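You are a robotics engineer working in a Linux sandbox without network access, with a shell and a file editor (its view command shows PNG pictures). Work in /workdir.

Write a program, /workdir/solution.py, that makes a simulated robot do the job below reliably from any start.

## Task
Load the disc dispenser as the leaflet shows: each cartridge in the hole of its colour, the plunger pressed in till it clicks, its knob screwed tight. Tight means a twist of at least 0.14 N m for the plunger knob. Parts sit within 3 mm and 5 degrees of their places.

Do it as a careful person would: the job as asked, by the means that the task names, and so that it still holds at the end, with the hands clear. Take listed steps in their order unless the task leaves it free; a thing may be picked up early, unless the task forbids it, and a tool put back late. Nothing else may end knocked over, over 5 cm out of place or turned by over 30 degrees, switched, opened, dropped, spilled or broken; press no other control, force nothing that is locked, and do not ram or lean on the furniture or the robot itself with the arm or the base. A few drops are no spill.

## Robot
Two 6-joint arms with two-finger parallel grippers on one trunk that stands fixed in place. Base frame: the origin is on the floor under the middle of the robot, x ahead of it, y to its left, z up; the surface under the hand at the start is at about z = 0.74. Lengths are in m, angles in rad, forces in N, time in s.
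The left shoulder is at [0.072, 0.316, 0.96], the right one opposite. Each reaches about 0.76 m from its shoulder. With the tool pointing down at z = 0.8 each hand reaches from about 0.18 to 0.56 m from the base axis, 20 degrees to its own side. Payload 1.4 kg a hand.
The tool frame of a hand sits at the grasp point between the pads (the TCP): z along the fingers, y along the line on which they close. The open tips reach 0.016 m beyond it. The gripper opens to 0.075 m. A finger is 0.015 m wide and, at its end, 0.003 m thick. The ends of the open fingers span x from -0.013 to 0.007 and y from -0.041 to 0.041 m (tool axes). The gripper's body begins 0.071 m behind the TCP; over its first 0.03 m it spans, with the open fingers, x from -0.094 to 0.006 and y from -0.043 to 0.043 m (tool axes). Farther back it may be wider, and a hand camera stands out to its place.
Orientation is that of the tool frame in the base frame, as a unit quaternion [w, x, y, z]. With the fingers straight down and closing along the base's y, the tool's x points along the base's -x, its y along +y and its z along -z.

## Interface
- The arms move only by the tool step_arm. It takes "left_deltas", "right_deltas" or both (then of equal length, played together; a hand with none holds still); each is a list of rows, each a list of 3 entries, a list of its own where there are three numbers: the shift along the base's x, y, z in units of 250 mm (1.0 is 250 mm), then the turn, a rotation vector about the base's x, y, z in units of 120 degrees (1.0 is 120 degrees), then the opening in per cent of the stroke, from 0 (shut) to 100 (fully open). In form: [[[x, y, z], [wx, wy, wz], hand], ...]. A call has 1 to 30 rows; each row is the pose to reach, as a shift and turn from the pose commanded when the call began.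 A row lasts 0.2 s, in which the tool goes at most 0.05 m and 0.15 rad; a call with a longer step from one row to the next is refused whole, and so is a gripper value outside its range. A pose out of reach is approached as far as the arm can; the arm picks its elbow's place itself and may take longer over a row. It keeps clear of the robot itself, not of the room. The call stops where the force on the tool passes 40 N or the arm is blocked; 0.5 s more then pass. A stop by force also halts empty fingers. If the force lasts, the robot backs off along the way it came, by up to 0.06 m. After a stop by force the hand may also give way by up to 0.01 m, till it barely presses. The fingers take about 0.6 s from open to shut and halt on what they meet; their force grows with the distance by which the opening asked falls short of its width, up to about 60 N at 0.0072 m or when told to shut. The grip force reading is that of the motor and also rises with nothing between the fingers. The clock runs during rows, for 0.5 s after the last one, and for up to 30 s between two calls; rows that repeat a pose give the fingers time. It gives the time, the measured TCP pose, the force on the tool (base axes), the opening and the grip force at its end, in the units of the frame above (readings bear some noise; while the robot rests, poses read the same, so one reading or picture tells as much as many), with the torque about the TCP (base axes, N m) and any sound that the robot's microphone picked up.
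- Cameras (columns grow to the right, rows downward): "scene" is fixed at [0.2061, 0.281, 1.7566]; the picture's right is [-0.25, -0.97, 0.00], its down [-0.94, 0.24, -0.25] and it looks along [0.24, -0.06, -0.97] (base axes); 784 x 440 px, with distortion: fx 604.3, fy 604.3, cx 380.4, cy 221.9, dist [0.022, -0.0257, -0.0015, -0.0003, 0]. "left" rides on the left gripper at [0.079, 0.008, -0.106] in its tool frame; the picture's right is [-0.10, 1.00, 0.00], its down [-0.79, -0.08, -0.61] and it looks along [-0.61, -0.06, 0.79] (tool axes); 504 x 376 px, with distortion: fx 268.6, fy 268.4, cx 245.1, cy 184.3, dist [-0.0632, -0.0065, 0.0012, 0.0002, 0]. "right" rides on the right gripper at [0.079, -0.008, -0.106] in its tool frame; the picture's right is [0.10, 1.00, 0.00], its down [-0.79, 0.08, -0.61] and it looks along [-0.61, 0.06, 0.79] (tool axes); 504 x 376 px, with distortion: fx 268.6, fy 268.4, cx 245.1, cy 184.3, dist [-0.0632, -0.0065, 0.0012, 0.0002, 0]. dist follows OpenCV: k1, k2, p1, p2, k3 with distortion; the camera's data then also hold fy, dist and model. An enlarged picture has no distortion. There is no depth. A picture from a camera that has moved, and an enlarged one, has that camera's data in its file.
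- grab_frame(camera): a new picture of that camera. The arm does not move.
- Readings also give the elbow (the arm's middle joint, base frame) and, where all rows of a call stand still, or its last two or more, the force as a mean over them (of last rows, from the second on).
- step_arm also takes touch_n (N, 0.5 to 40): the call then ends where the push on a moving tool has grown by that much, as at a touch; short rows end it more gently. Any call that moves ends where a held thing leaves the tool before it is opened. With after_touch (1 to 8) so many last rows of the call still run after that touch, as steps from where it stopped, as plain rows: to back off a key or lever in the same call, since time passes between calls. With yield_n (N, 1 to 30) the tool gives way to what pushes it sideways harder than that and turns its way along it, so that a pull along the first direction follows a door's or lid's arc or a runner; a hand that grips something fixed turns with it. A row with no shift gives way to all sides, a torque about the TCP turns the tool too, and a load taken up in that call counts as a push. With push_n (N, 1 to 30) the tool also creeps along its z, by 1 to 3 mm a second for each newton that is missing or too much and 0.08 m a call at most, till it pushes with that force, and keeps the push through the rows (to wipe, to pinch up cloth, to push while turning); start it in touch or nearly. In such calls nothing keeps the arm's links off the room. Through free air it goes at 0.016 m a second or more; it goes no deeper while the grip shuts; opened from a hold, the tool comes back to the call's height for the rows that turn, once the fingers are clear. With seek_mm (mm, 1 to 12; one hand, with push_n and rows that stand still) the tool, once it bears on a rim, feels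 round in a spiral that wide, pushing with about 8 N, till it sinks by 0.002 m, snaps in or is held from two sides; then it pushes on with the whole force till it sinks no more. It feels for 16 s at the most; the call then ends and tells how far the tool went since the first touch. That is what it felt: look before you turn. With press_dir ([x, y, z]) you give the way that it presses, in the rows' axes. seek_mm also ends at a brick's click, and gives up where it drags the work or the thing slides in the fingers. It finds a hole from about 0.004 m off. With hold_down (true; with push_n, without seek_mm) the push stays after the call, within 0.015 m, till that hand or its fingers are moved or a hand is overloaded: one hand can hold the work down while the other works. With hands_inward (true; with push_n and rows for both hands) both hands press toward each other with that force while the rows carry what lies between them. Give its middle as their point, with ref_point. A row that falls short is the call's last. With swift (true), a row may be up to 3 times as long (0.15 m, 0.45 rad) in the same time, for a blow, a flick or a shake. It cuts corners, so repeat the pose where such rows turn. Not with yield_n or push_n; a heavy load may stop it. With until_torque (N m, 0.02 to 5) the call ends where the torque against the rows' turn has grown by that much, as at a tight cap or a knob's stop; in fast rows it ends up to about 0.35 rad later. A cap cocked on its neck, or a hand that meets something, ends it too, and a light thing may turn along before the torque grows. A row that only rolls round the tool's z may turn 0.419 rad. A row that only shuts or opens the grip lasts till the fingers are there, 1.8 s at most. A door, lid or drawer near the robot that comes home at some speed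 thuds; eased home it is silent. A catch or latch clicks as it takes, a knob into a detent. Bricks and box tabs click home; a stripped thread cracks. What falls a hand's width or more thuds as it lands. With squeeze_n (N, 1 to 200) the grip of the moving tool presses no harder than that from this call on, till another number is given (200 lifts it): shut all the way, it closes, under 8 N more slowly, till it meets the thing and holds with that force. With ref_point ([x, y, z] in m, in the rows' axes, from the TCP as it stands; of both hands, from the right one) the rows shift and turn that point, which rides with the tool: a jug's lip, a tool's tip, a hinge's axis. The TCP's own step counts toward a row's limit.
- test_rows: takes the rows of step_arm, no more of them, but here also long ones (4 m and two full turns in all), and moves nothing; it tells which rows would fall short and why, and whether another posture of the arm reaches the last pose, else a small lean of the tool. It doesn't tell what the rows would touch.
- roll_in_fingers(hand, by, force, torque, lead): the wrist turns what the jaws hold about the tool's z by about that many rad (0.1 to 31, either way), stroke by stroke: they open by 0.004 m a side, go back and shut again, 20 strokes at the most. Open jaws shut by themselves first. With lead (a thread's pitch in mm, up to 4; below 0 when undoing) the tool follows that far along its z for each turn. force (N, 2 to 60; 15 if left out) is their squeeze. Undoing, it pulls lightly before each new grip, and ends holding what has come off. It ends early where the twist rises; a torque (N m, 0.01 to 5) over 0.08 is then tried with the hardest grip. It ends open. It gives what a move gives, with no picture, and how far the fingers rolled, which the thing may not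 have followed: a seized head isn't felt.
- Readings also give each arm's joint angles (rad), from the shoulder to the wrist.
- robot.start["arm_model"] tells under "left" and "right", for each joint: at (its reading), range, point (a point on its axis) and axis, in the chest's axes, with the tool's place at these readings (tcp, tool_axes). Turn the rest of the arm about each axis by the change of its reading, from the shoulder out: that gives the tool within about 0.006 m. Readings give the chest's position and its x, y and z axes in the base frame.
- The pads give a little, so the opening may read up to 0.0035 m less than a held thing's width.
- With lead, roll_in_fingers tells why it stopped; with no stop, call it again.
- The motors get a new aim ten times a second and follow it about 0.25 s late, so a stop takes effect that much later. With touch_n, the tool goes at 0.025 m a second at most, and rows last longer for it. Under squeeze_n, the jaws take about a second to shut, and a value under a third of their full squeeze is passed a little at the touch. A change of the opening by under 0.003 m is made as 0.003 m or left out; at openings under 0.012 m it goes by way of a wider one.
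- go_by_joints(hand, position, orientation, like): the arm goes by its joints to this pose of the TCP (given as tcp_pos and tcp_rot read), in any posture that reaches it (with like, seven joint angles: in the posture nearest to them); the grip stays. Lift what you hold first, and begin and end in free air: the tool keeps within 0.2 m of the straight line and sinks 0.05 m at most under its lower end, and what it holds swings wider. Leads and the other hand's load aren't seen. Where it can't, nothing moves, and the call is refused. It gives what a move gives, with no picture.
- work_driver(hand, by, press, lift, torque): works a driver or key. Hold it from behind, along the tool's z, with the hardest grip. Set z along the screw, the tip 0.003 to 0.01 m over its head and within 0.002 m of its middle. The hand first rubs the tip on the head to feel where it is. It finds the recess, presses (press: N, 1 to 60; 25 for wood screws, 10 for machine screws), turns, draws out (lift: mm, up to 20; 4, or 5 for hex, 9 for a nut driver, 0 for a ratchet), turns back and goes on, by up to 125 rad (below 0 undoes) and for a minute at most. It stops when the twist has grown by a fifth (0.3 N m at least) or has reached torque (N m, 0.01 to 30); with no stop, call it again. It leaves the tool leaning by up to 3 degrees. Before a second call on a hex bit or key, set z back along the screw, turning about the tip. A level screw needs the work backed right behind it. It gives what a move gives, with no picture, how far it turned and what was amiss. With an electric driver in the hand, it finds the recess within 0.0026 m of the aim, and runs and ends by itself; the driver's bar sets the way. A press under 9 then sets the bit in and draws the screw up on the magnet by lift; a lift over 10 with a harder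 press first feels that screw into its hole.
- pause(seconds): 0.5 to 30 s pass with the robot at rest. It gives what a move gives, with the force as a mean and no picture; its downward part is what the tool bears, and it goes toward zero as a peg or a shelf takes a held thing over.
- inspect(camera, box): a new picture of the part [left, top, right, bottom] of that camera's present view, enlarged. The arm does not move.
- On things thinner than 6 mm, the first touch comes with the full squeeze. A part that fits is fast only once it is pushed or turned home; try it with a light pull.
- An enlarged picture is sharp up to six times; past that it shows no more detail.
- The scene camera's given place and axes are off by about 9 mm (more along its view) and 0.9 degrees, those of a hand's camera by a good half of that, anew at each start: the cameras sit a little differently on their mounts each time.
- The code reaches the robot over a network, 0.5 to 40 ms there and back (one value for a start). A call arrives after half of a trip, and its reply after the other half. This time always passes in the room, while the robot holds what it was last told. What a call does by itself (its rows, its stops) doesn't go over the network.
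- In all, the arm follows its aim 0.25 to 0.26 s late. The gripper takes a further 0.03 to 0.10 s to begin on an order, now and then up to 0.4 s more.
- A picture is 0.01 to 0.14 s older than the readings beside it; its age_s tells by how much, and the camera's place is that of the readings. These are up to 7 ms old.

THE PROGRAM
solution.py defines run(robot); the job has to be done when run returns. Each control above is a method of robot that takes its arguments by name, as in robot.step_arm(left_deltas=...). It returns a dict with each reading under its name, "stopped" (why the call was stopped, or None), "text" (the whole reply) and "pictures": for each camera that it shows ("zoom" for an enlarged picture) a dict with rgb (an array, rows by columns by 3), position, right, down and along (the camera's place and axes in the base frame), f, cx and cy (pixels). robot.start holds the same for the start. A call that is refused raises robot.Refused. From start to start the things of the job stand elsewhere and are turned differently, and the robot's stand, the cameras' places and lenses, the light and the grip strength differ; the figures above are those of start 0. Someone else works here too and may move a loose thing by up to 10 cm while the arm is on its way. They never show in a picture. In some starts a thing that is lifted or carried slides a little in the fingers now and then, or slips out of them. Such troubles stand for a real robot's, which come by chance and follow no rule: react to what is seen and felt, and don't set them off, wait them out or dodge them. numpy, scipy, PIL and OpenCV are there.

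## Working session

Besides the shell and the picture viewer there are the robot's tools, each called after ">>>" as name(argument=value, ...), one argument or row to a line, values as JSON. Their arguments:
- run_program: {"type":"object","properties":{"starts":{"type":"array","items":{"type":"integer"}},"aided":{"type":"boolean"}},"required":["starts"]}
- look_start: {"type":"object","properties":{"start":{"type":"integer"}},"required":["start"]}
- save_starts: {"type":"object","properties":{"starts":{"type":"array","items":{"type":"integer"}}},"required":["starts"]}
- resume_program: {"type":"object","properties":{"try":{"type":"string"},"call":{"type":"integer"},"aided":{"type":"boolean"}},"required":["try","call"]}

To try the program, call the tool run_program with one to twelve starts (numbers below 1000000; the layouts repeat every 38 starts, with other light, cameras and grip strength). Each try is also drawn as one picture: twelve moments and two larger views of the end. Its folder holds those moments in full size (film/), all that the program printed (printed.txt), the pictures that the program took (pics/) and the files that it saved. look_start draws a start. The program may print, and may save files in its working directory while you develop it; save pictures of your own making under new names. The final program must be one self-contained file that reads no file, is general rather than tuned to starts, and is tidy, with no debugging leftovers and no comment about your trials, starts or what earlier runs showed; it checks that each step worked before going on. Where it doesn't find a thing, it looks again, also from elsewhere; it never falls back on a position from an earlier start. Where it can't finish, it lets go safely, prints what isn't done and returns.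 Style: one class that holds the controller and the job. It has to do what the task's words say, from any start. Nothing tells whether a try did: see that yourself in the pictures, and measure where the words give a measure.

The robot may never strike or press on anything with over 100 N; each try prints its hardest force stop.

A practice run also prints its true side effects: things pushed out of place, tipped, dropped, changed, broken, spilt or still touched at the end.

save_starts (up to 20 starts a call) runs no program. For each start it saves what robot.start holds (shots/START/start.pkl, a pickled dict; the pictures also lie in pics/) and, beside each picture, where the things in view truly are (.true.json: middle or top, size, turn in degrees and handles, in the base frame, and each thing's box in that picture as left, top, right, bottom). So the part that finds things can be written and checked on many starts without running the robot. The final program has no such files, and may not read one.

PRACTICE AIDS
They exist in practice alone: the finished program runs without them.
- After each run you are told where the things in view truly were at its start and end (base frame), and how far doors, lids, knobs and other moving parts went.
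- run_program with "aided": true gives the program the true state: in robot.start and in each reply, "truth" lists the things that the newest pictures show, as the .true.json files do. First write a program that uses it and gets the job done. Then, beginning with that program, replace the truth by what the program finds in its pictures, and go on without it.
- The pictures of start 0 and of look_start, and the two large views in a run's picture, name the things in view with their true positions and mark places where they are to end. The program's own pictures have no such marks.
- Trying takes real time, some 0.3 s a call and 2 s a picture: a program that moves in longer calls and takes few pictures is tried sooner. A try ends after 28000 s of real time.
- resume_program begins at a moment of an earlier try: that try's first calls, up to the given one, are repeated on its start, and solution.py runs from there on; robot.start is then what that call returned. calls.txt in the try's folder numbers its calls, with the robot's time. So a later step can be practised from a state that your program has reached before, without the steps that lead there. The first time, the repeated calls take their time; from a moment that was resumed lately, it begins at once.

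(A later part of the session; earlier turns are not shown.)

View /workdir/v/final_ends.png

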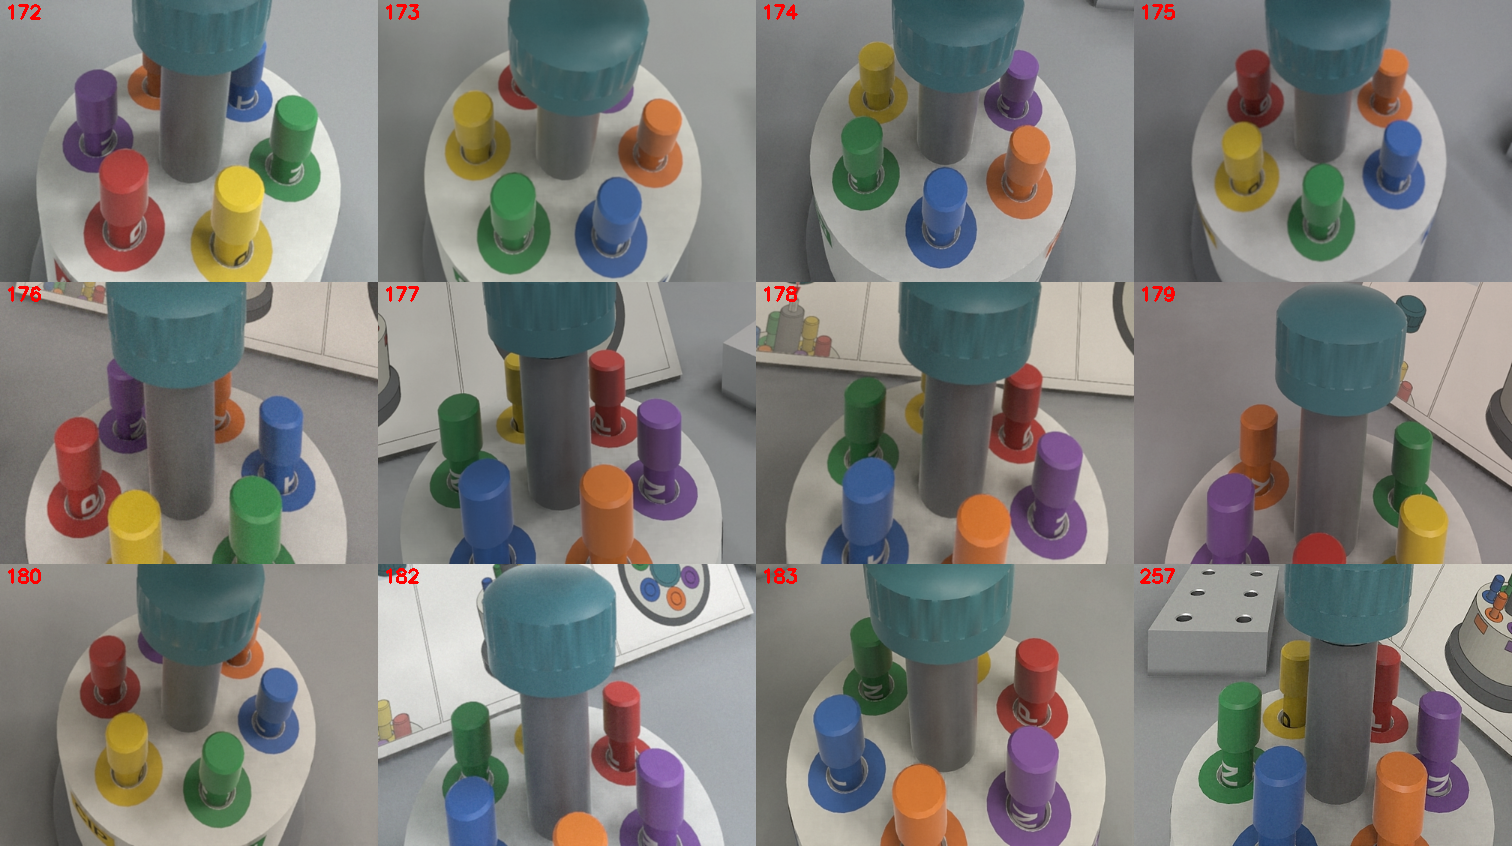

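>>> run_program(
  starts=[380001,7608,90071,456012,123456,999997,55555,271828,314159,8642,700035,38026],
)

```text
start 380001: the program ran to its end; ended at 1033 s after 881 calls; force stops 0; side effects: none; picture: runs/037_start380001/film.png
truly, at the start (base frame, m): dispenser body middle [0.567, -0.06, 0.782], turned 105.0 degrees; disc cartridge middle [0.521, 0.158, 0.787], turned -62.0 degrees; disc cartridge middle [0.46, 0.176, 0.787], turned -62.0 degrees; disc cartridge middle [0.542, 0.118, 0.787], turned -62.0 degrees; disc cartridge middle [0.503, 0.097, 0.787], turned -62.0 degrees; disc cartridge middle [0.5, 0.197, 0.787], turned -62.0 degrees; disc cartridge middle [0.481, 0.136, 0.787], turned -62.0 degrees; dispenser plunger middle [0.48, -0.231, 0.803], turned -62.0 degrees; plunger knob middle [0.561, -0.188, 0.755], turned 33.0 degrees; plunger block middle [0.48, -0.231, 0.76], turned -62.0 degrees; cartridge block middle [0.501, 0.147, 0.757], turned -62.0 degrees
truly, at the end (base frame, m): dispenser body middle [0.565, -0.063, 0.782], turned 98.0 degrees; disc cartridge middle [0.545, -0.037, 0.812], turned -87.0 degrees; disc cartridge middle [0.533, -0.068, 0.812], turned -90.0 degrees; disc cartridge middle [0.553, -0.094, 0.812], turned -106.0 degrees; disc cartridge middle [0.586, -0.089, 0.812], turned -77.0 degrees; disc cartridge middle [0.598, -0.058, 0.812], turned -63.0 degrees; disc cartridge middle [0.578, -0.032, 0.812], turned -97.0 degrees; dispenser plunger middle [0.565, -0.063, 0.833], turned -53.0 degrees; plunger knob middle [0.565, -0.063, 0.895], turned 55.0 degrees; cartridge block middle [0.501, 0.147, 0.757], turned -62.0 degrees; plunger block middle [0.48, -0.231, 0.76], turned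 -62.0 degrees

start 7608: the program ran to its end; ended at 960 s after 831 calls; force stops 0; side effects: none; picture: runs/037_start7608/film.png
truly, at the start (base frame, m): dispenser body middle [0.539, -0.076, 0.782], turned -26.0 degrees; disc cartridge middle [0.51, 0.148, 0.787], turned -120.0 degrees; disc cartridge middle [0.494, 0.21, 0.787], turned -120.0 degrees; disc cartridge middle [0.487, 0.109, 0.787], turned -120.0 degrees; disc cartridge middle [0.448, 0.132, 0.787], turned -120.0 degrees; disc cartridge middle [0.533, 0.187, 0.787], turned -120.0 degrees; disc cartridge middle [0.471, 0.171, 0.787], turned -120.0 degrees; dispenser plunger middle [0.544, -0.235, 0.803], turned -83.0 degrees; plunger knob middle [0.316, -0.124, 0.755], turned -115.0 degrees; cartridge block middle [0.491, 0.159, 0.757], turned -120.0 degrees; plunger block middle [0.544, -0.235, 0.76], turned -83.0 degrees
truly, at the end (base frame, m): dispenser body middle [0.539, -0.077, 0.782], turned -28.0 degrees; disc cartridge middle [0.572, -0.076, 0.812], turned -135.0 degrees; disc cartridge middle [0.555, -0.048, 0.812], turned -127.0 degrees; disc cartridge middle [0.522, -0.049, 0.812], turned -138.0 degrees; disc cartridge middle [0.506, -0.078, 0.812], turned -130.0 degrees; disc cartridge middle [0.524, -0.106, 0.812], turned -152.0 degrees; disc cartridge middle [0.557, -0.105, 0.812], turned -140.0 degrees; dispenser plunger middle [0.539, -0.077, 0.833], turned -69.0 degrees; plunger knob middle [0.539, -0.077, 0.895], turned -136.0 degrees; cartridge block middle [0.491, 0.159, 0.757], turned -120.0 degrees; plunger block middle [0.544, -0.235, 0.76], turned -83.0 degrees

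start 90071: the program ran to its end; ended at 967 s after 879 calls; force stops 0; side effects: none; picture: runs/037_start90071/film.png
truly, at the start (base frame, m): dispenser body middle [0.439, 0.047, 0.782], turned 74.0 degrees; disc cartridge middle [0.516, 0.225, 0.787], turned -65.0 degrees; disc cartridge middle [0.456, 0.246, 0.787], turned -65.0 degrees; disc cartridge middle [0.535, 0.184, 0.787], turned -65.0 degrees; disc cartridge middle [0.494, 0.165, 0.787], turned -65.0 degrees; disc cartridge middle [0.497, 0.266, 0.787], turned -65.0 degrees; disc cartridge middle [0.475, 0.206, 0.787], turned -65.0 degrees; dispenser plunger middle [0.596, 0.022, 0.803], turned -103.0 degrees; plunger knob middle [0.592, -0.122, 0.755], turned 174.0 degrees; cartridge block middle [0.495, 0.215, 0.757], turned -65.0 degrees; plunger block middle [0.596, 0.022, 0.76], turned -103.0 degrees
truly, at the end (base frame, m): dispenser body middle [0.437, 0.047, 0.782], turned 71.0 degrees; disc cartridge middle [0.431, 0.079, 0.812], turned -101.0 degrees; disc cartridge middle [0.405, 0.058, 0.812], turned -107.0 degrees; disc cartridge middle [0.411, 0.026, 0.812], turned -95.0 degrees; disc cartridge middle [0.442, 0.014, 0.812], turned -89.0 degrees; disc cartridge middle [0.468, 0.036, 0.812], turned -98.0 degrees; disc cartridge middle [0.461, 0.068, 0.812], turned -86.0 degrees; dispenser plunger middle [0.437, 0.047, 0.833], turned -93.0 degrees; plunger knob middle [0.437, 0.047, 0.895], turned 179.0 degrees; cartridge block middle [0.495, 0.215, 0.757], turned -65.0 degrees

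start 456012: the program ran to its end; ended at 968 s after 870 calls; force stops 0; side effects: none; picture: runs/037_start456012/film.png
truly, at the start (base frame, m): dispenser body middle [0.511, -0.01, 0.782], turned 164.0 degrees; disc cartridge middle [0.474, 0.168, 0.787], turned -117.0 degrees; disc cartridge middle [0.453, 0.228, 0.787], turned -117.0 degrees; disc cartridge middle [0.453, 0.128, 0.787], turned -117.0 degrees; disc cartridge middle [0.413, 0.148, 0.787], turned -117.0 degrees; disc cartridge middle [0.494, 0.208, 0.787], turned -117.0 degrees; disc cartridge middle [0.433, 0.188, 0.787], turned -117.0 degrees; dispenser plunger middle [0.58, -0.182, 0.803], turned -72.0 degrees; plunger knob middle [0.637, 0.086, 0.755], turned -65.0 degrees; cartridge block middle [0.453, 0.178, 0.757], turned -117.0 degrees; plunger block middle [0.58, -0.182, 0.76], turned -72.0 degrees
truly, at the end (base frame, m): dispenser body middle [0.511, -0.01, 0.782], turned 163.0 degrees; disc cartridge middle [0.479, -0.018, 0.812], turned -147.0 degrees; disc cartridge middle [0.501, -0.042, 0.812], turned -136.0 degrees; disc cartridge middle [0.534, -0.034, 0.812], turned -140.0 degrees; disc cartridge middle [0.543, -0.003, 0.812], turned -117.0 degrees; disc cartridge middle [0.52, 0.021, 0.812], turned -127.0 degrees; disc cartridge middle [0.489, 0.014, 0.812], turned -135.0 degrees; dispenser plunger middle [0.511, -0.01, 0.833], turned -53.0 degrees; plunger knob middle [0.511, -0.01, 0.895], turned -91.0 degrees; cartridge block middle [0.453, 0.178, 0.757], turned -117.0 degrees

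start 123456: the program ran to its end; ended at 909 s after 792 calls; force stops 0; side effects: none; picture: runs/037_start123456/film.png
truly, at the start (base frame, m): dispenser body middle [0.388, 0.045, 0.782], turned -167.0 degrees; disc cartridge middle [0.588, 0.127, 0.787], turned -95.0 degrees; disc cartridge middle [0.548, 0.176, 0.787], turned -95.0 degrees; disc cartridge middle [0.584, 0.082, 0.787], turned -95.0 degrees; disc cartridge middle [0.539, 0.086, 0.787], turned -95.0 degrees; disc cartridge middle [0.593, 0.172, 0.787], turned -95.0 degrees; disc cartridge middle [0.544, 0.131, 0.787], turned -95.0 degrees; dispenser plunger middle [0.445, -0.191, 0.803], turned -125.0 degrees; plunger knob middle [0.447, -0.334, 0.755], turned 176.0 degrees; plunger block middle [0.445, -0.191, 0.76], turned -125.0 degrees; cartridge block middle [0.566, 0.129, 0.757], turned -95.0 degrees
truly, at the end (base frame, m): dispenser body middle [0.387, 0.045, 0.782], turned -168.0 degrees; disc cartridge middle [0.362, 0.023, 0.812], turned -123.0 degrees; disc cartridge middle [0.393, 0.013, 0.812], turned -124.0 degrees; disc cartridge middle [0.418, 0.035, 0.812], turned -112.0 degrees; disc cartridge middle [0.412, 0.067, 0.812], turned -108.0 degrees; disc cartridge middle [0.38, 0.078, 0.812], turned -119.0 degrees; disc cartridge middle [0.356, 0.056, 0.812], turned -118.0 degrees; dispenser plunger middle [0.387, 0.045, 0.833], turned -96.0 degrees; plunger knob middle [0.387, 0.045, 0.895], turned -147.0 degrees; plunger block middle [0.445, -0.191, 0.76], turned -125.0 degrees; cartridge block middle [0.566, 0.129, 0.757], turned -95.0 degrees

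start 999997: the program ran to its end; ended at 899 s after 773 calls; force stops 0; side effects: none; picture: runs/037_start999997/film.png
truly, at the start (base frame, m): dispenser body middle [0.523, -0.02, 0.782], turned -169.0 degrees; disc cartridge middle [0.401, 0.133, 0.787], turned -79.0 degrees; disc cartridge middle [0.348, 0.169, 0.787], turned -79.0 degrees; disc cartridge middle [0.41, 0.089, 0.787], turned -79.0 degrees; disc cartridge middle [0.365, 0.08, 0.787], turned -79.0 degrees; disc cartridge middle [0.392, 0.177, 0.787], turned -79.0 degrees; disc cartridge middle [0.357, 0.124, 0.787], turned -79.0 degrees; dispenser plunger middle [0.502, -0.205, 0.803], turned -124.0 degrees; plunger knob middle [0.595, -0.314, 0.755], turned 129.0 degrees; cartridge block middle [0.379, 0.129, 0.757], turned -79.0 degrees; plunger block middle [0.502, -0.205, 0.76], turned -124.0 degrees
truly, at the end (base frame, m): dispenser body middle [0.523, -0.02, 0.782], turned -169.0 degrees; disc cartridge middle [0.498, -0.041, 0.812], turned -110.0 degrees; disc cartridge middle [0.529, -0.052, 0.812], turned -110.0 degrees; disc cartridge middle [0.554, -0.031, 0.812], turned -99.0 degrees; disc cartridge middle [0.549, 0.002, 0.812], turned -85.0 degrees; disc cartridge middle [0.517, 0.013, 0.812], turned -102.0 degrees; disc cartridge middle [0.492, -0.009, 0.812], turned -111.0 degrees; dispenser plunger middle [0.523, -0.02, 0.833], turned -106.0 degrees; plunger knob middle [0.523, -0.02, 0.895], turned 161.0 degrees; cartridge block middle [0.379, 0.129, 0.757], turned -79.0 degrees; plunger block middle [0.502, -0.205, 0.76], turned -124.0 degrees

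start 55555: the program ran to its end; ended at 888 s after 760 calls; force stops 0; side effects: none; picture: runs/037_start55555/film.png
truly, at the start (base frame, m): dispenser body middle [0.476, -0.02, 0.782], turned 88.0 degrees; disc cartridge middle [0.556, 0.237, 0.787], turned -78.0 degrees; disc cartridge middle [0.502, 0.271, 0.787], turned -78.0 degrees; disc cartridge middle [0.566, 0.193, 0.787], turned -78.0 degrees; disc cartridge middle [0.522, 0.183, 0.787], turned -78.0 degrees; disc cartridge middle [0.546, 0.281, 0.787], turned -78.0 degrees; disc cartridge middle [0.512, 0.227, 0.787], turned -78.0 degrees; dispenser plunger middle [0.603, -0.164, 0.803], turned -89.0 degrees; plunger knob middle [0.465, -0.302, 0.755], turned -161.0 degrees
truly, at the end (base frame, m): dispenser body middle [0.476, -0.02, 0.782], turned 87.0 degrees; disc cartridge middle [0.461, 0.01, 0.812], turned -109.0 degrees; disc cartridge middle [0.443, -0.018, 0.812], turned -116.0 degrees; disc cartridge middle [0.458, -0.047, 0.812], turned -109.0 degrees; disc cartridge middle [0.491, -0.049, 0.812], turned -84.0 degrees; disc cartridge middle [0.509, -0.021, 0.812], turned -113.0 degrees; disc cartridge middle [0.494, 0.008, 0.812], turned -104.0 degrees; dispenser plunger middle [0.476, -0.02, 0.833], turned -71.0 degrees; plunger knob middle [0.476, -0.02, 0.895], turned -128.0 degrees; cartridge block middle [0.534, 0.232, 0.757], turned -78.0 degrees

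start 271828: the program ran to its end; ended at 906 s after 798 calls; force stops 0; side effects: none; picture: runs/037_start271828/film.png
truly, at the start (base frame, m): dispenser body middle [0.49, -0.118, 0.782], turned -93.0 degrees; disc cartridge middle [0.464, 0.051, 0.787], turned -96.0 degrees; disc cartridge middle [0.424, 0.1, 0.787], turned -96.0 degrees; disc cartridge middle [0.459, 0.006, 0.787], turned -96.0 degrees; disc cartridge middle [0.414, 0.011, 0.787], turned -96.0 degrees; disc cartridge middle [0.468, 0.095, 0.787], turned -96.0 degrees; disc cartridge middle [0.419, 0.056, 0.787], turned -96.0 degrees; dispenser plunger middle [0.494, -0.251, 0.803], turned -75.0 degrees; plunger knob middle [0.579, 0.016, 0.755], turned -124.0 degrees; cartridge block middle [0.441, 0.053, 0.757], turned -96.0 degrees; plunger block middle [0.494, -0.251, 0.76], turned -75.0 degrees
truly, at the end (base frame, m): dispenser body middle [0.489, -0.116, 0.782], turned -96.0 degrees; disc cartridge middle [0.502, -0.146, 0.812], turned -130.0 degrees; disc cartridge middle [0.522, -0.12, 0.812], turned -127.0 degrees; disc cartridge middle [0.508, -0.089, 0.812], turned -113.0 degrees; disc cartridge middle [0.475, -0.086, 0.812], turned -114.0 degrees; disc cartridge middle [0.456, -0.112, 0.812], turned -119.0 degrees; disc cartridge middle [0.469, -0.143, 0.812], turned -127.0 degrees; dispenser plunger middle [0.489, -0.116, 0.833], turned -61.0 degrees; plunger knob middle [0.489, -0.116, 0.895], turned -118.0 degrees; plunger block middle [0.494, -0.251, 0.76], turned -75.0 degrees; cartridge block middle [0.441, 0.053, 0.757], turned -96.0 degrees

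start 314159: the program ran to its end; ended at 899 s after 805 calls; force stops 0; side effects: none; picture: runs/037_start314159/film.png
truly, at the start (base frame, m): dispenser body middle [0.419, -0.104, 0.782], turned 179.0 degrees; disc cartridge middle [0.438, 0.129, 0.787], turned -52.0 degrees; disc cartridge middle [0.375, 0.136, 0.787], turned -52.0 degrees; disc cartridge middle [0.466, 0.093, 0.787], turned -52.0 degrees; disc cartridge middle [0.431, 0.065, 0.787], turned -52.0 degrees; disc cartridge middle [0.41, 0.164, 0.787], turned -52.0 degrees; disc cartridge middle [0.403, 0.101, 0.787], turned -52.0 degrees; dispenser plunger middle [0.572, -0.28, 0.803], turned -111.0 degrees; plunger knob middle [0.567, -0.046, 0.755], turned 177.0 degrees; cartridge block middle [0.42, 0.115, 0.757], turned -52.0 degrees; plunger block middle [0.572, -0.28, 0.76], turned -111.0 degrees
truly, at the end (base frame, m): dispenser body middle [0.418, -0.101, 0.782], turned 175.0 degrees; disc cartridge middle [0.388, -0.115, 0.812], turned -84.0 degrees; disc cartridge middle [0.415, -0.134, 0.812], turned -85.0 degrees; disc cartridge middle [0.445, -0.12, 0.812], turned -86.0 degrees; disc cartridge middle [0.448, -0.087, 0.812], turned -78.0 degrees; disc cartridge middle [0.42, -0.068, 0.812], turned -90.0 degrees; disc cartridge middle [0.39, -0.082, 0.812], turned -76.0 degrees; dispenser plunger middle [0.418, -0.101, 0.833], turned -90.0 degrees; plunger knob middle [0.418, -0.101, 0.895], turned 135.0 degrees; cartridge block middle [0.42, 0.115, 0.757], turned -52.0 degrees; plunger block middle [0.572, -0.28, 0.76], turned -111.0 degrees

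start 8642: the program ran to its end; ended at 907 s after 809 calls; force stops 0; side effects: none; picture: runs/037_start8642/film.png
truly, at the start (base frame, m): dispenser body middle [0.554, 0.155, 0.782], turned -171.0 degrees; disc cartridge middle [0.549, 0.336, 0.787], turned -59.0 degrees; disc cartridge middle [0.487, 0.352, 0.787], turned -59.0 degrees; disc cartridge middle [0.572, 0.298, 0.787], turned -59.0 degrees; disc cartridge middle [0.534, 0.275, 0.787], turned -59.0 degrees; disc cartridge middle [0.526, 0.375, 0.787], turned -59.0 degrees; disc cartridge middle [0.51, 0.313, 0.787], turned -59.0 degrees; dispenser plunger middle [0.425, 0.079, 0.803], turned -67.0 degrees; plunger knob middle [0.478, -0.151, 0.755], turned -106.0 degrees; plunger block middle [0.425, 0.079, 0.76], turned -67.0 degrees; cartridge block middle [0.53, 0.325, 0.757], turned -59.0 degrees
truly, at the end (base frame, m): dispenser body middle [0.554, 0.155, 0.782], turned -171.0 degrees; disc cartridge middle [0.528, 0.134, 0.812], turned -84.0 degrees; disc cartridge middle [0.559, 0.122, 0.812], turned -96.0 degrees; disc cartridge middle [0.585, 0.143, 0.812], turned -86.0 degrees; disc cartridge middle [0.58, 0.176, 0.812], turned -70.0 degrees; disc cartridge middle [0.549, 0.188, 0.812], turned -72.0 degrees; disc cartridge middle [0.523, 0.167, 0.812], turned -67.0 degrees; dispenser plunger middle [0.554, 0.155, 0.833], turned -51.0 degrees; plunger knob middle [0.554, 0.155, 0.895], turned -73.0 degrees; cartridge block middle [0.53, 0.325, 0.757], turned -59.0 degrees; rotor bucket middle [0.315, -0.79, 0.773], turned -90.0 degrees; rotor bucket middle [0.395, -0.79, 0.773], turned -90.0 degrees

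start 700035: the program ran to its end; ended at 944 s after 807 calls; force stops 0; side effects: none; picture: runs/037_start700035/film.png
truly, at the start (base frame, m): dispenser body middle [0.476, -0.021, 0.782], turned 88.0 degrees; disc cartridge middle [0.556, 0.237, 0.787], turned -78.0 degrees; disc cartridge middle [0.502, 0.271, 0.787], turned -78.0 degrees; disc cartridge middle [0.566, 0.193, 0.787], turned -78.0 degrees; disc cartridge middle [0.522, 0.183, 0.787], turned -78.0 degrees; disc cartridge middle [0.546, 0.281, 0.787], turned -78.0 degrees; disc cartridge middle [0.512, 0.227, 0.787], turned -78.0 degrees; dispenser plunger middle [0.602, -0.164, 0.803], turned -89.0 degrees; plunger knob middle [0.465, -0.302, 0.755], turned -161.0 degrees
truly, at the end (base frame, m): dispenser body middle [0.472, -0.016, 0.782], turned 81.0 degrees; disc cartridge middle [0.46, 0.015, 0.812], turned -114.0 degrees; disc cartridge middle [0.44, -0.01, 0.812], turned -121.0 degrees; disc cartridge middle [0.451, -0.041, 0.812], turned -115.0 degrees; disc cartridge middle [0.484, -0.046, 0.812], turned -100.0 degrees; disc cartridge middle [0.505, -0.021, 0.812], turned -117.0 degrees; disc cartridge middle [0.493, 0.01, 0.812], turned -110.0 degrees; dispenser plunger middle [0.472, -0.016, 0.833], turned -77.0 degrees; plunger knob middle [0.472, -0.016, 0.895], turned -133.0 degrees; cartridge block middle [0.534, 0.232, 0.757], turned -78.0 degrees

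start 38026: the program ran to its end; ended at 943 s after 824 calls; force stops 0; side effects: none; picture: runs/037_start38026/film.png
truly, at the start (base frame, m): dispenser body middle [0.537, -0.065, 0.782], turned -61.0 degrees; disc cartridge middle [0.534, 0.134, 0.787], turned -82.0 degrees; disc cartridge middle [0.484, 0.172, 0.787], turned -82.0 degrees; disc cartridge middle [0.541, 0.089, 0.787], turned -82.0 degrees; disc cartridge middle [0.496, 0.083, 0.787], turned -82.0 degrees; disc cartridge middle [0.528, 0.178, 0.787], turned -82.0 degrees; disc cartridge middle [0.49, 0.127, 0.787], turned -82.0 degrees; dispenser plunger middle [0.583, -0.229, 0.803], turned -77.0 degrees; plunger knob middle [0.358, -0.127, 0.755], turned 157.0 degrees; cartridge block middle [0.512, 0.13, 0.757], turned -82.0 degrees; plunger block middle [0.583, -0.229, 0.76], turned -77.0 degrees
truly, at the end (base frame, m): dispenser body middle [0.537, -0.065, 0.782], turned -62.0 degrees; disc cartridge middle [0.566, -0.082, 0.812], turned -92.0 degrees; disc cartridge middle [0.566, -0.049, 0.812], turned -66.0 degrees; disc cartridge middle [0.538, -0.032, 0.812], turned -95.0 degrees; disc cartridge middle [0.509, -0.047, 0.812], turned -104.0 degrees; disc cartridge middle [0.508, -0.08, 0.812], turned -108.0 degrees; disc cartridge middle [0.537, -0.098, 0.812], turned -102.0 degrees; dispenser plunger middle [0.537, -0.065, 0.833], turned -59.0 degrees; plunger knob middle [0.537, -0.065, 0.895], turned 152.0 degrees; cartridge block middle [0.512, 0.13, 0.757], turned -82.0 degrees
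```

```bash
cd /workdir && cat runs/037_start*/printed.txt | wc -c && md5sum solution.py runs/037_start38026/solution.py && python3 - <<'E'
import glob,cv2,numpy as np,os
tiles=[]
for d in sorted(glob.glob('runs/037_start*')):
    fs=sorted(glob.glob(d+'/pics/*_zoom.png'),key=lambda f:int(os.path.basename(f).split('_')[0]))
    im=cv2.imread(fs[-2])[::-1,::-1]; im=cv2.resize((255*(im/255.)**.8).astype(np.uint8),(300,224))
    cv2.putText(im,d.split('start')[1],(5,18),0,.6,(0,0,255),2); tiles.append(im)
cv2.imwrite('v/final_ends2.png',np.vstack([np.hstack(tiles[i:i+4]) for i in range(0,12,4)]))
E
```

```text
0
c41cfbf41046ff732188af611448103a  solution.py
c41cfbf41046ff732188af611448103a  runs/037_start38026/solution.py
```

View /workdir/v/final_ends2.png

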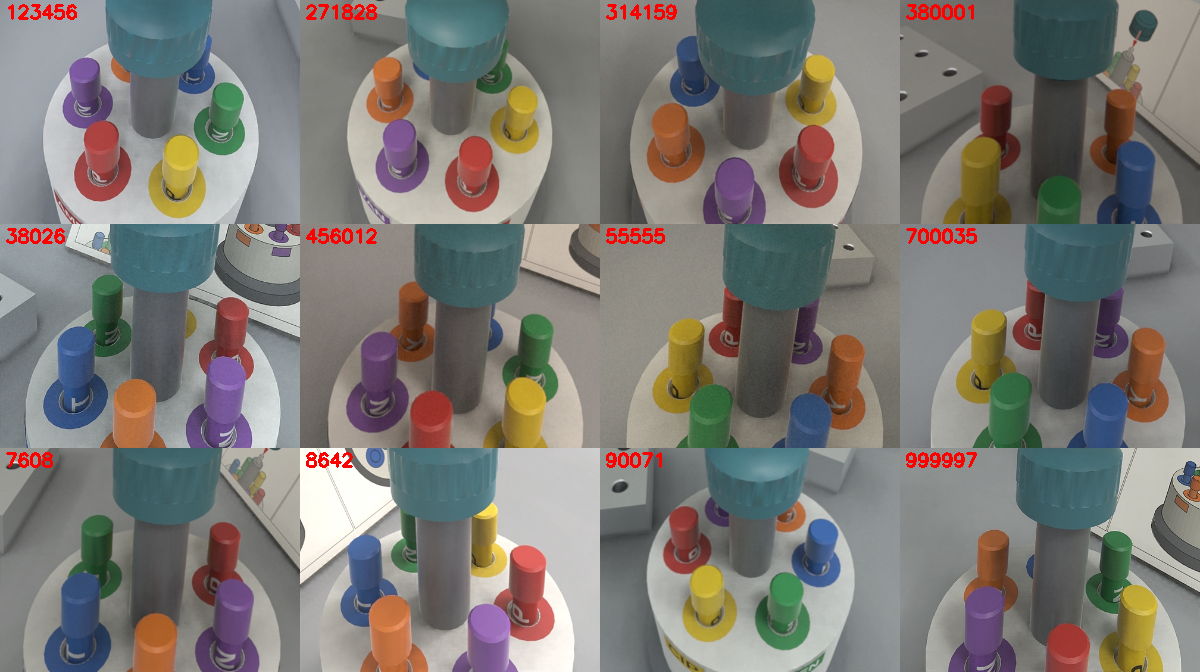

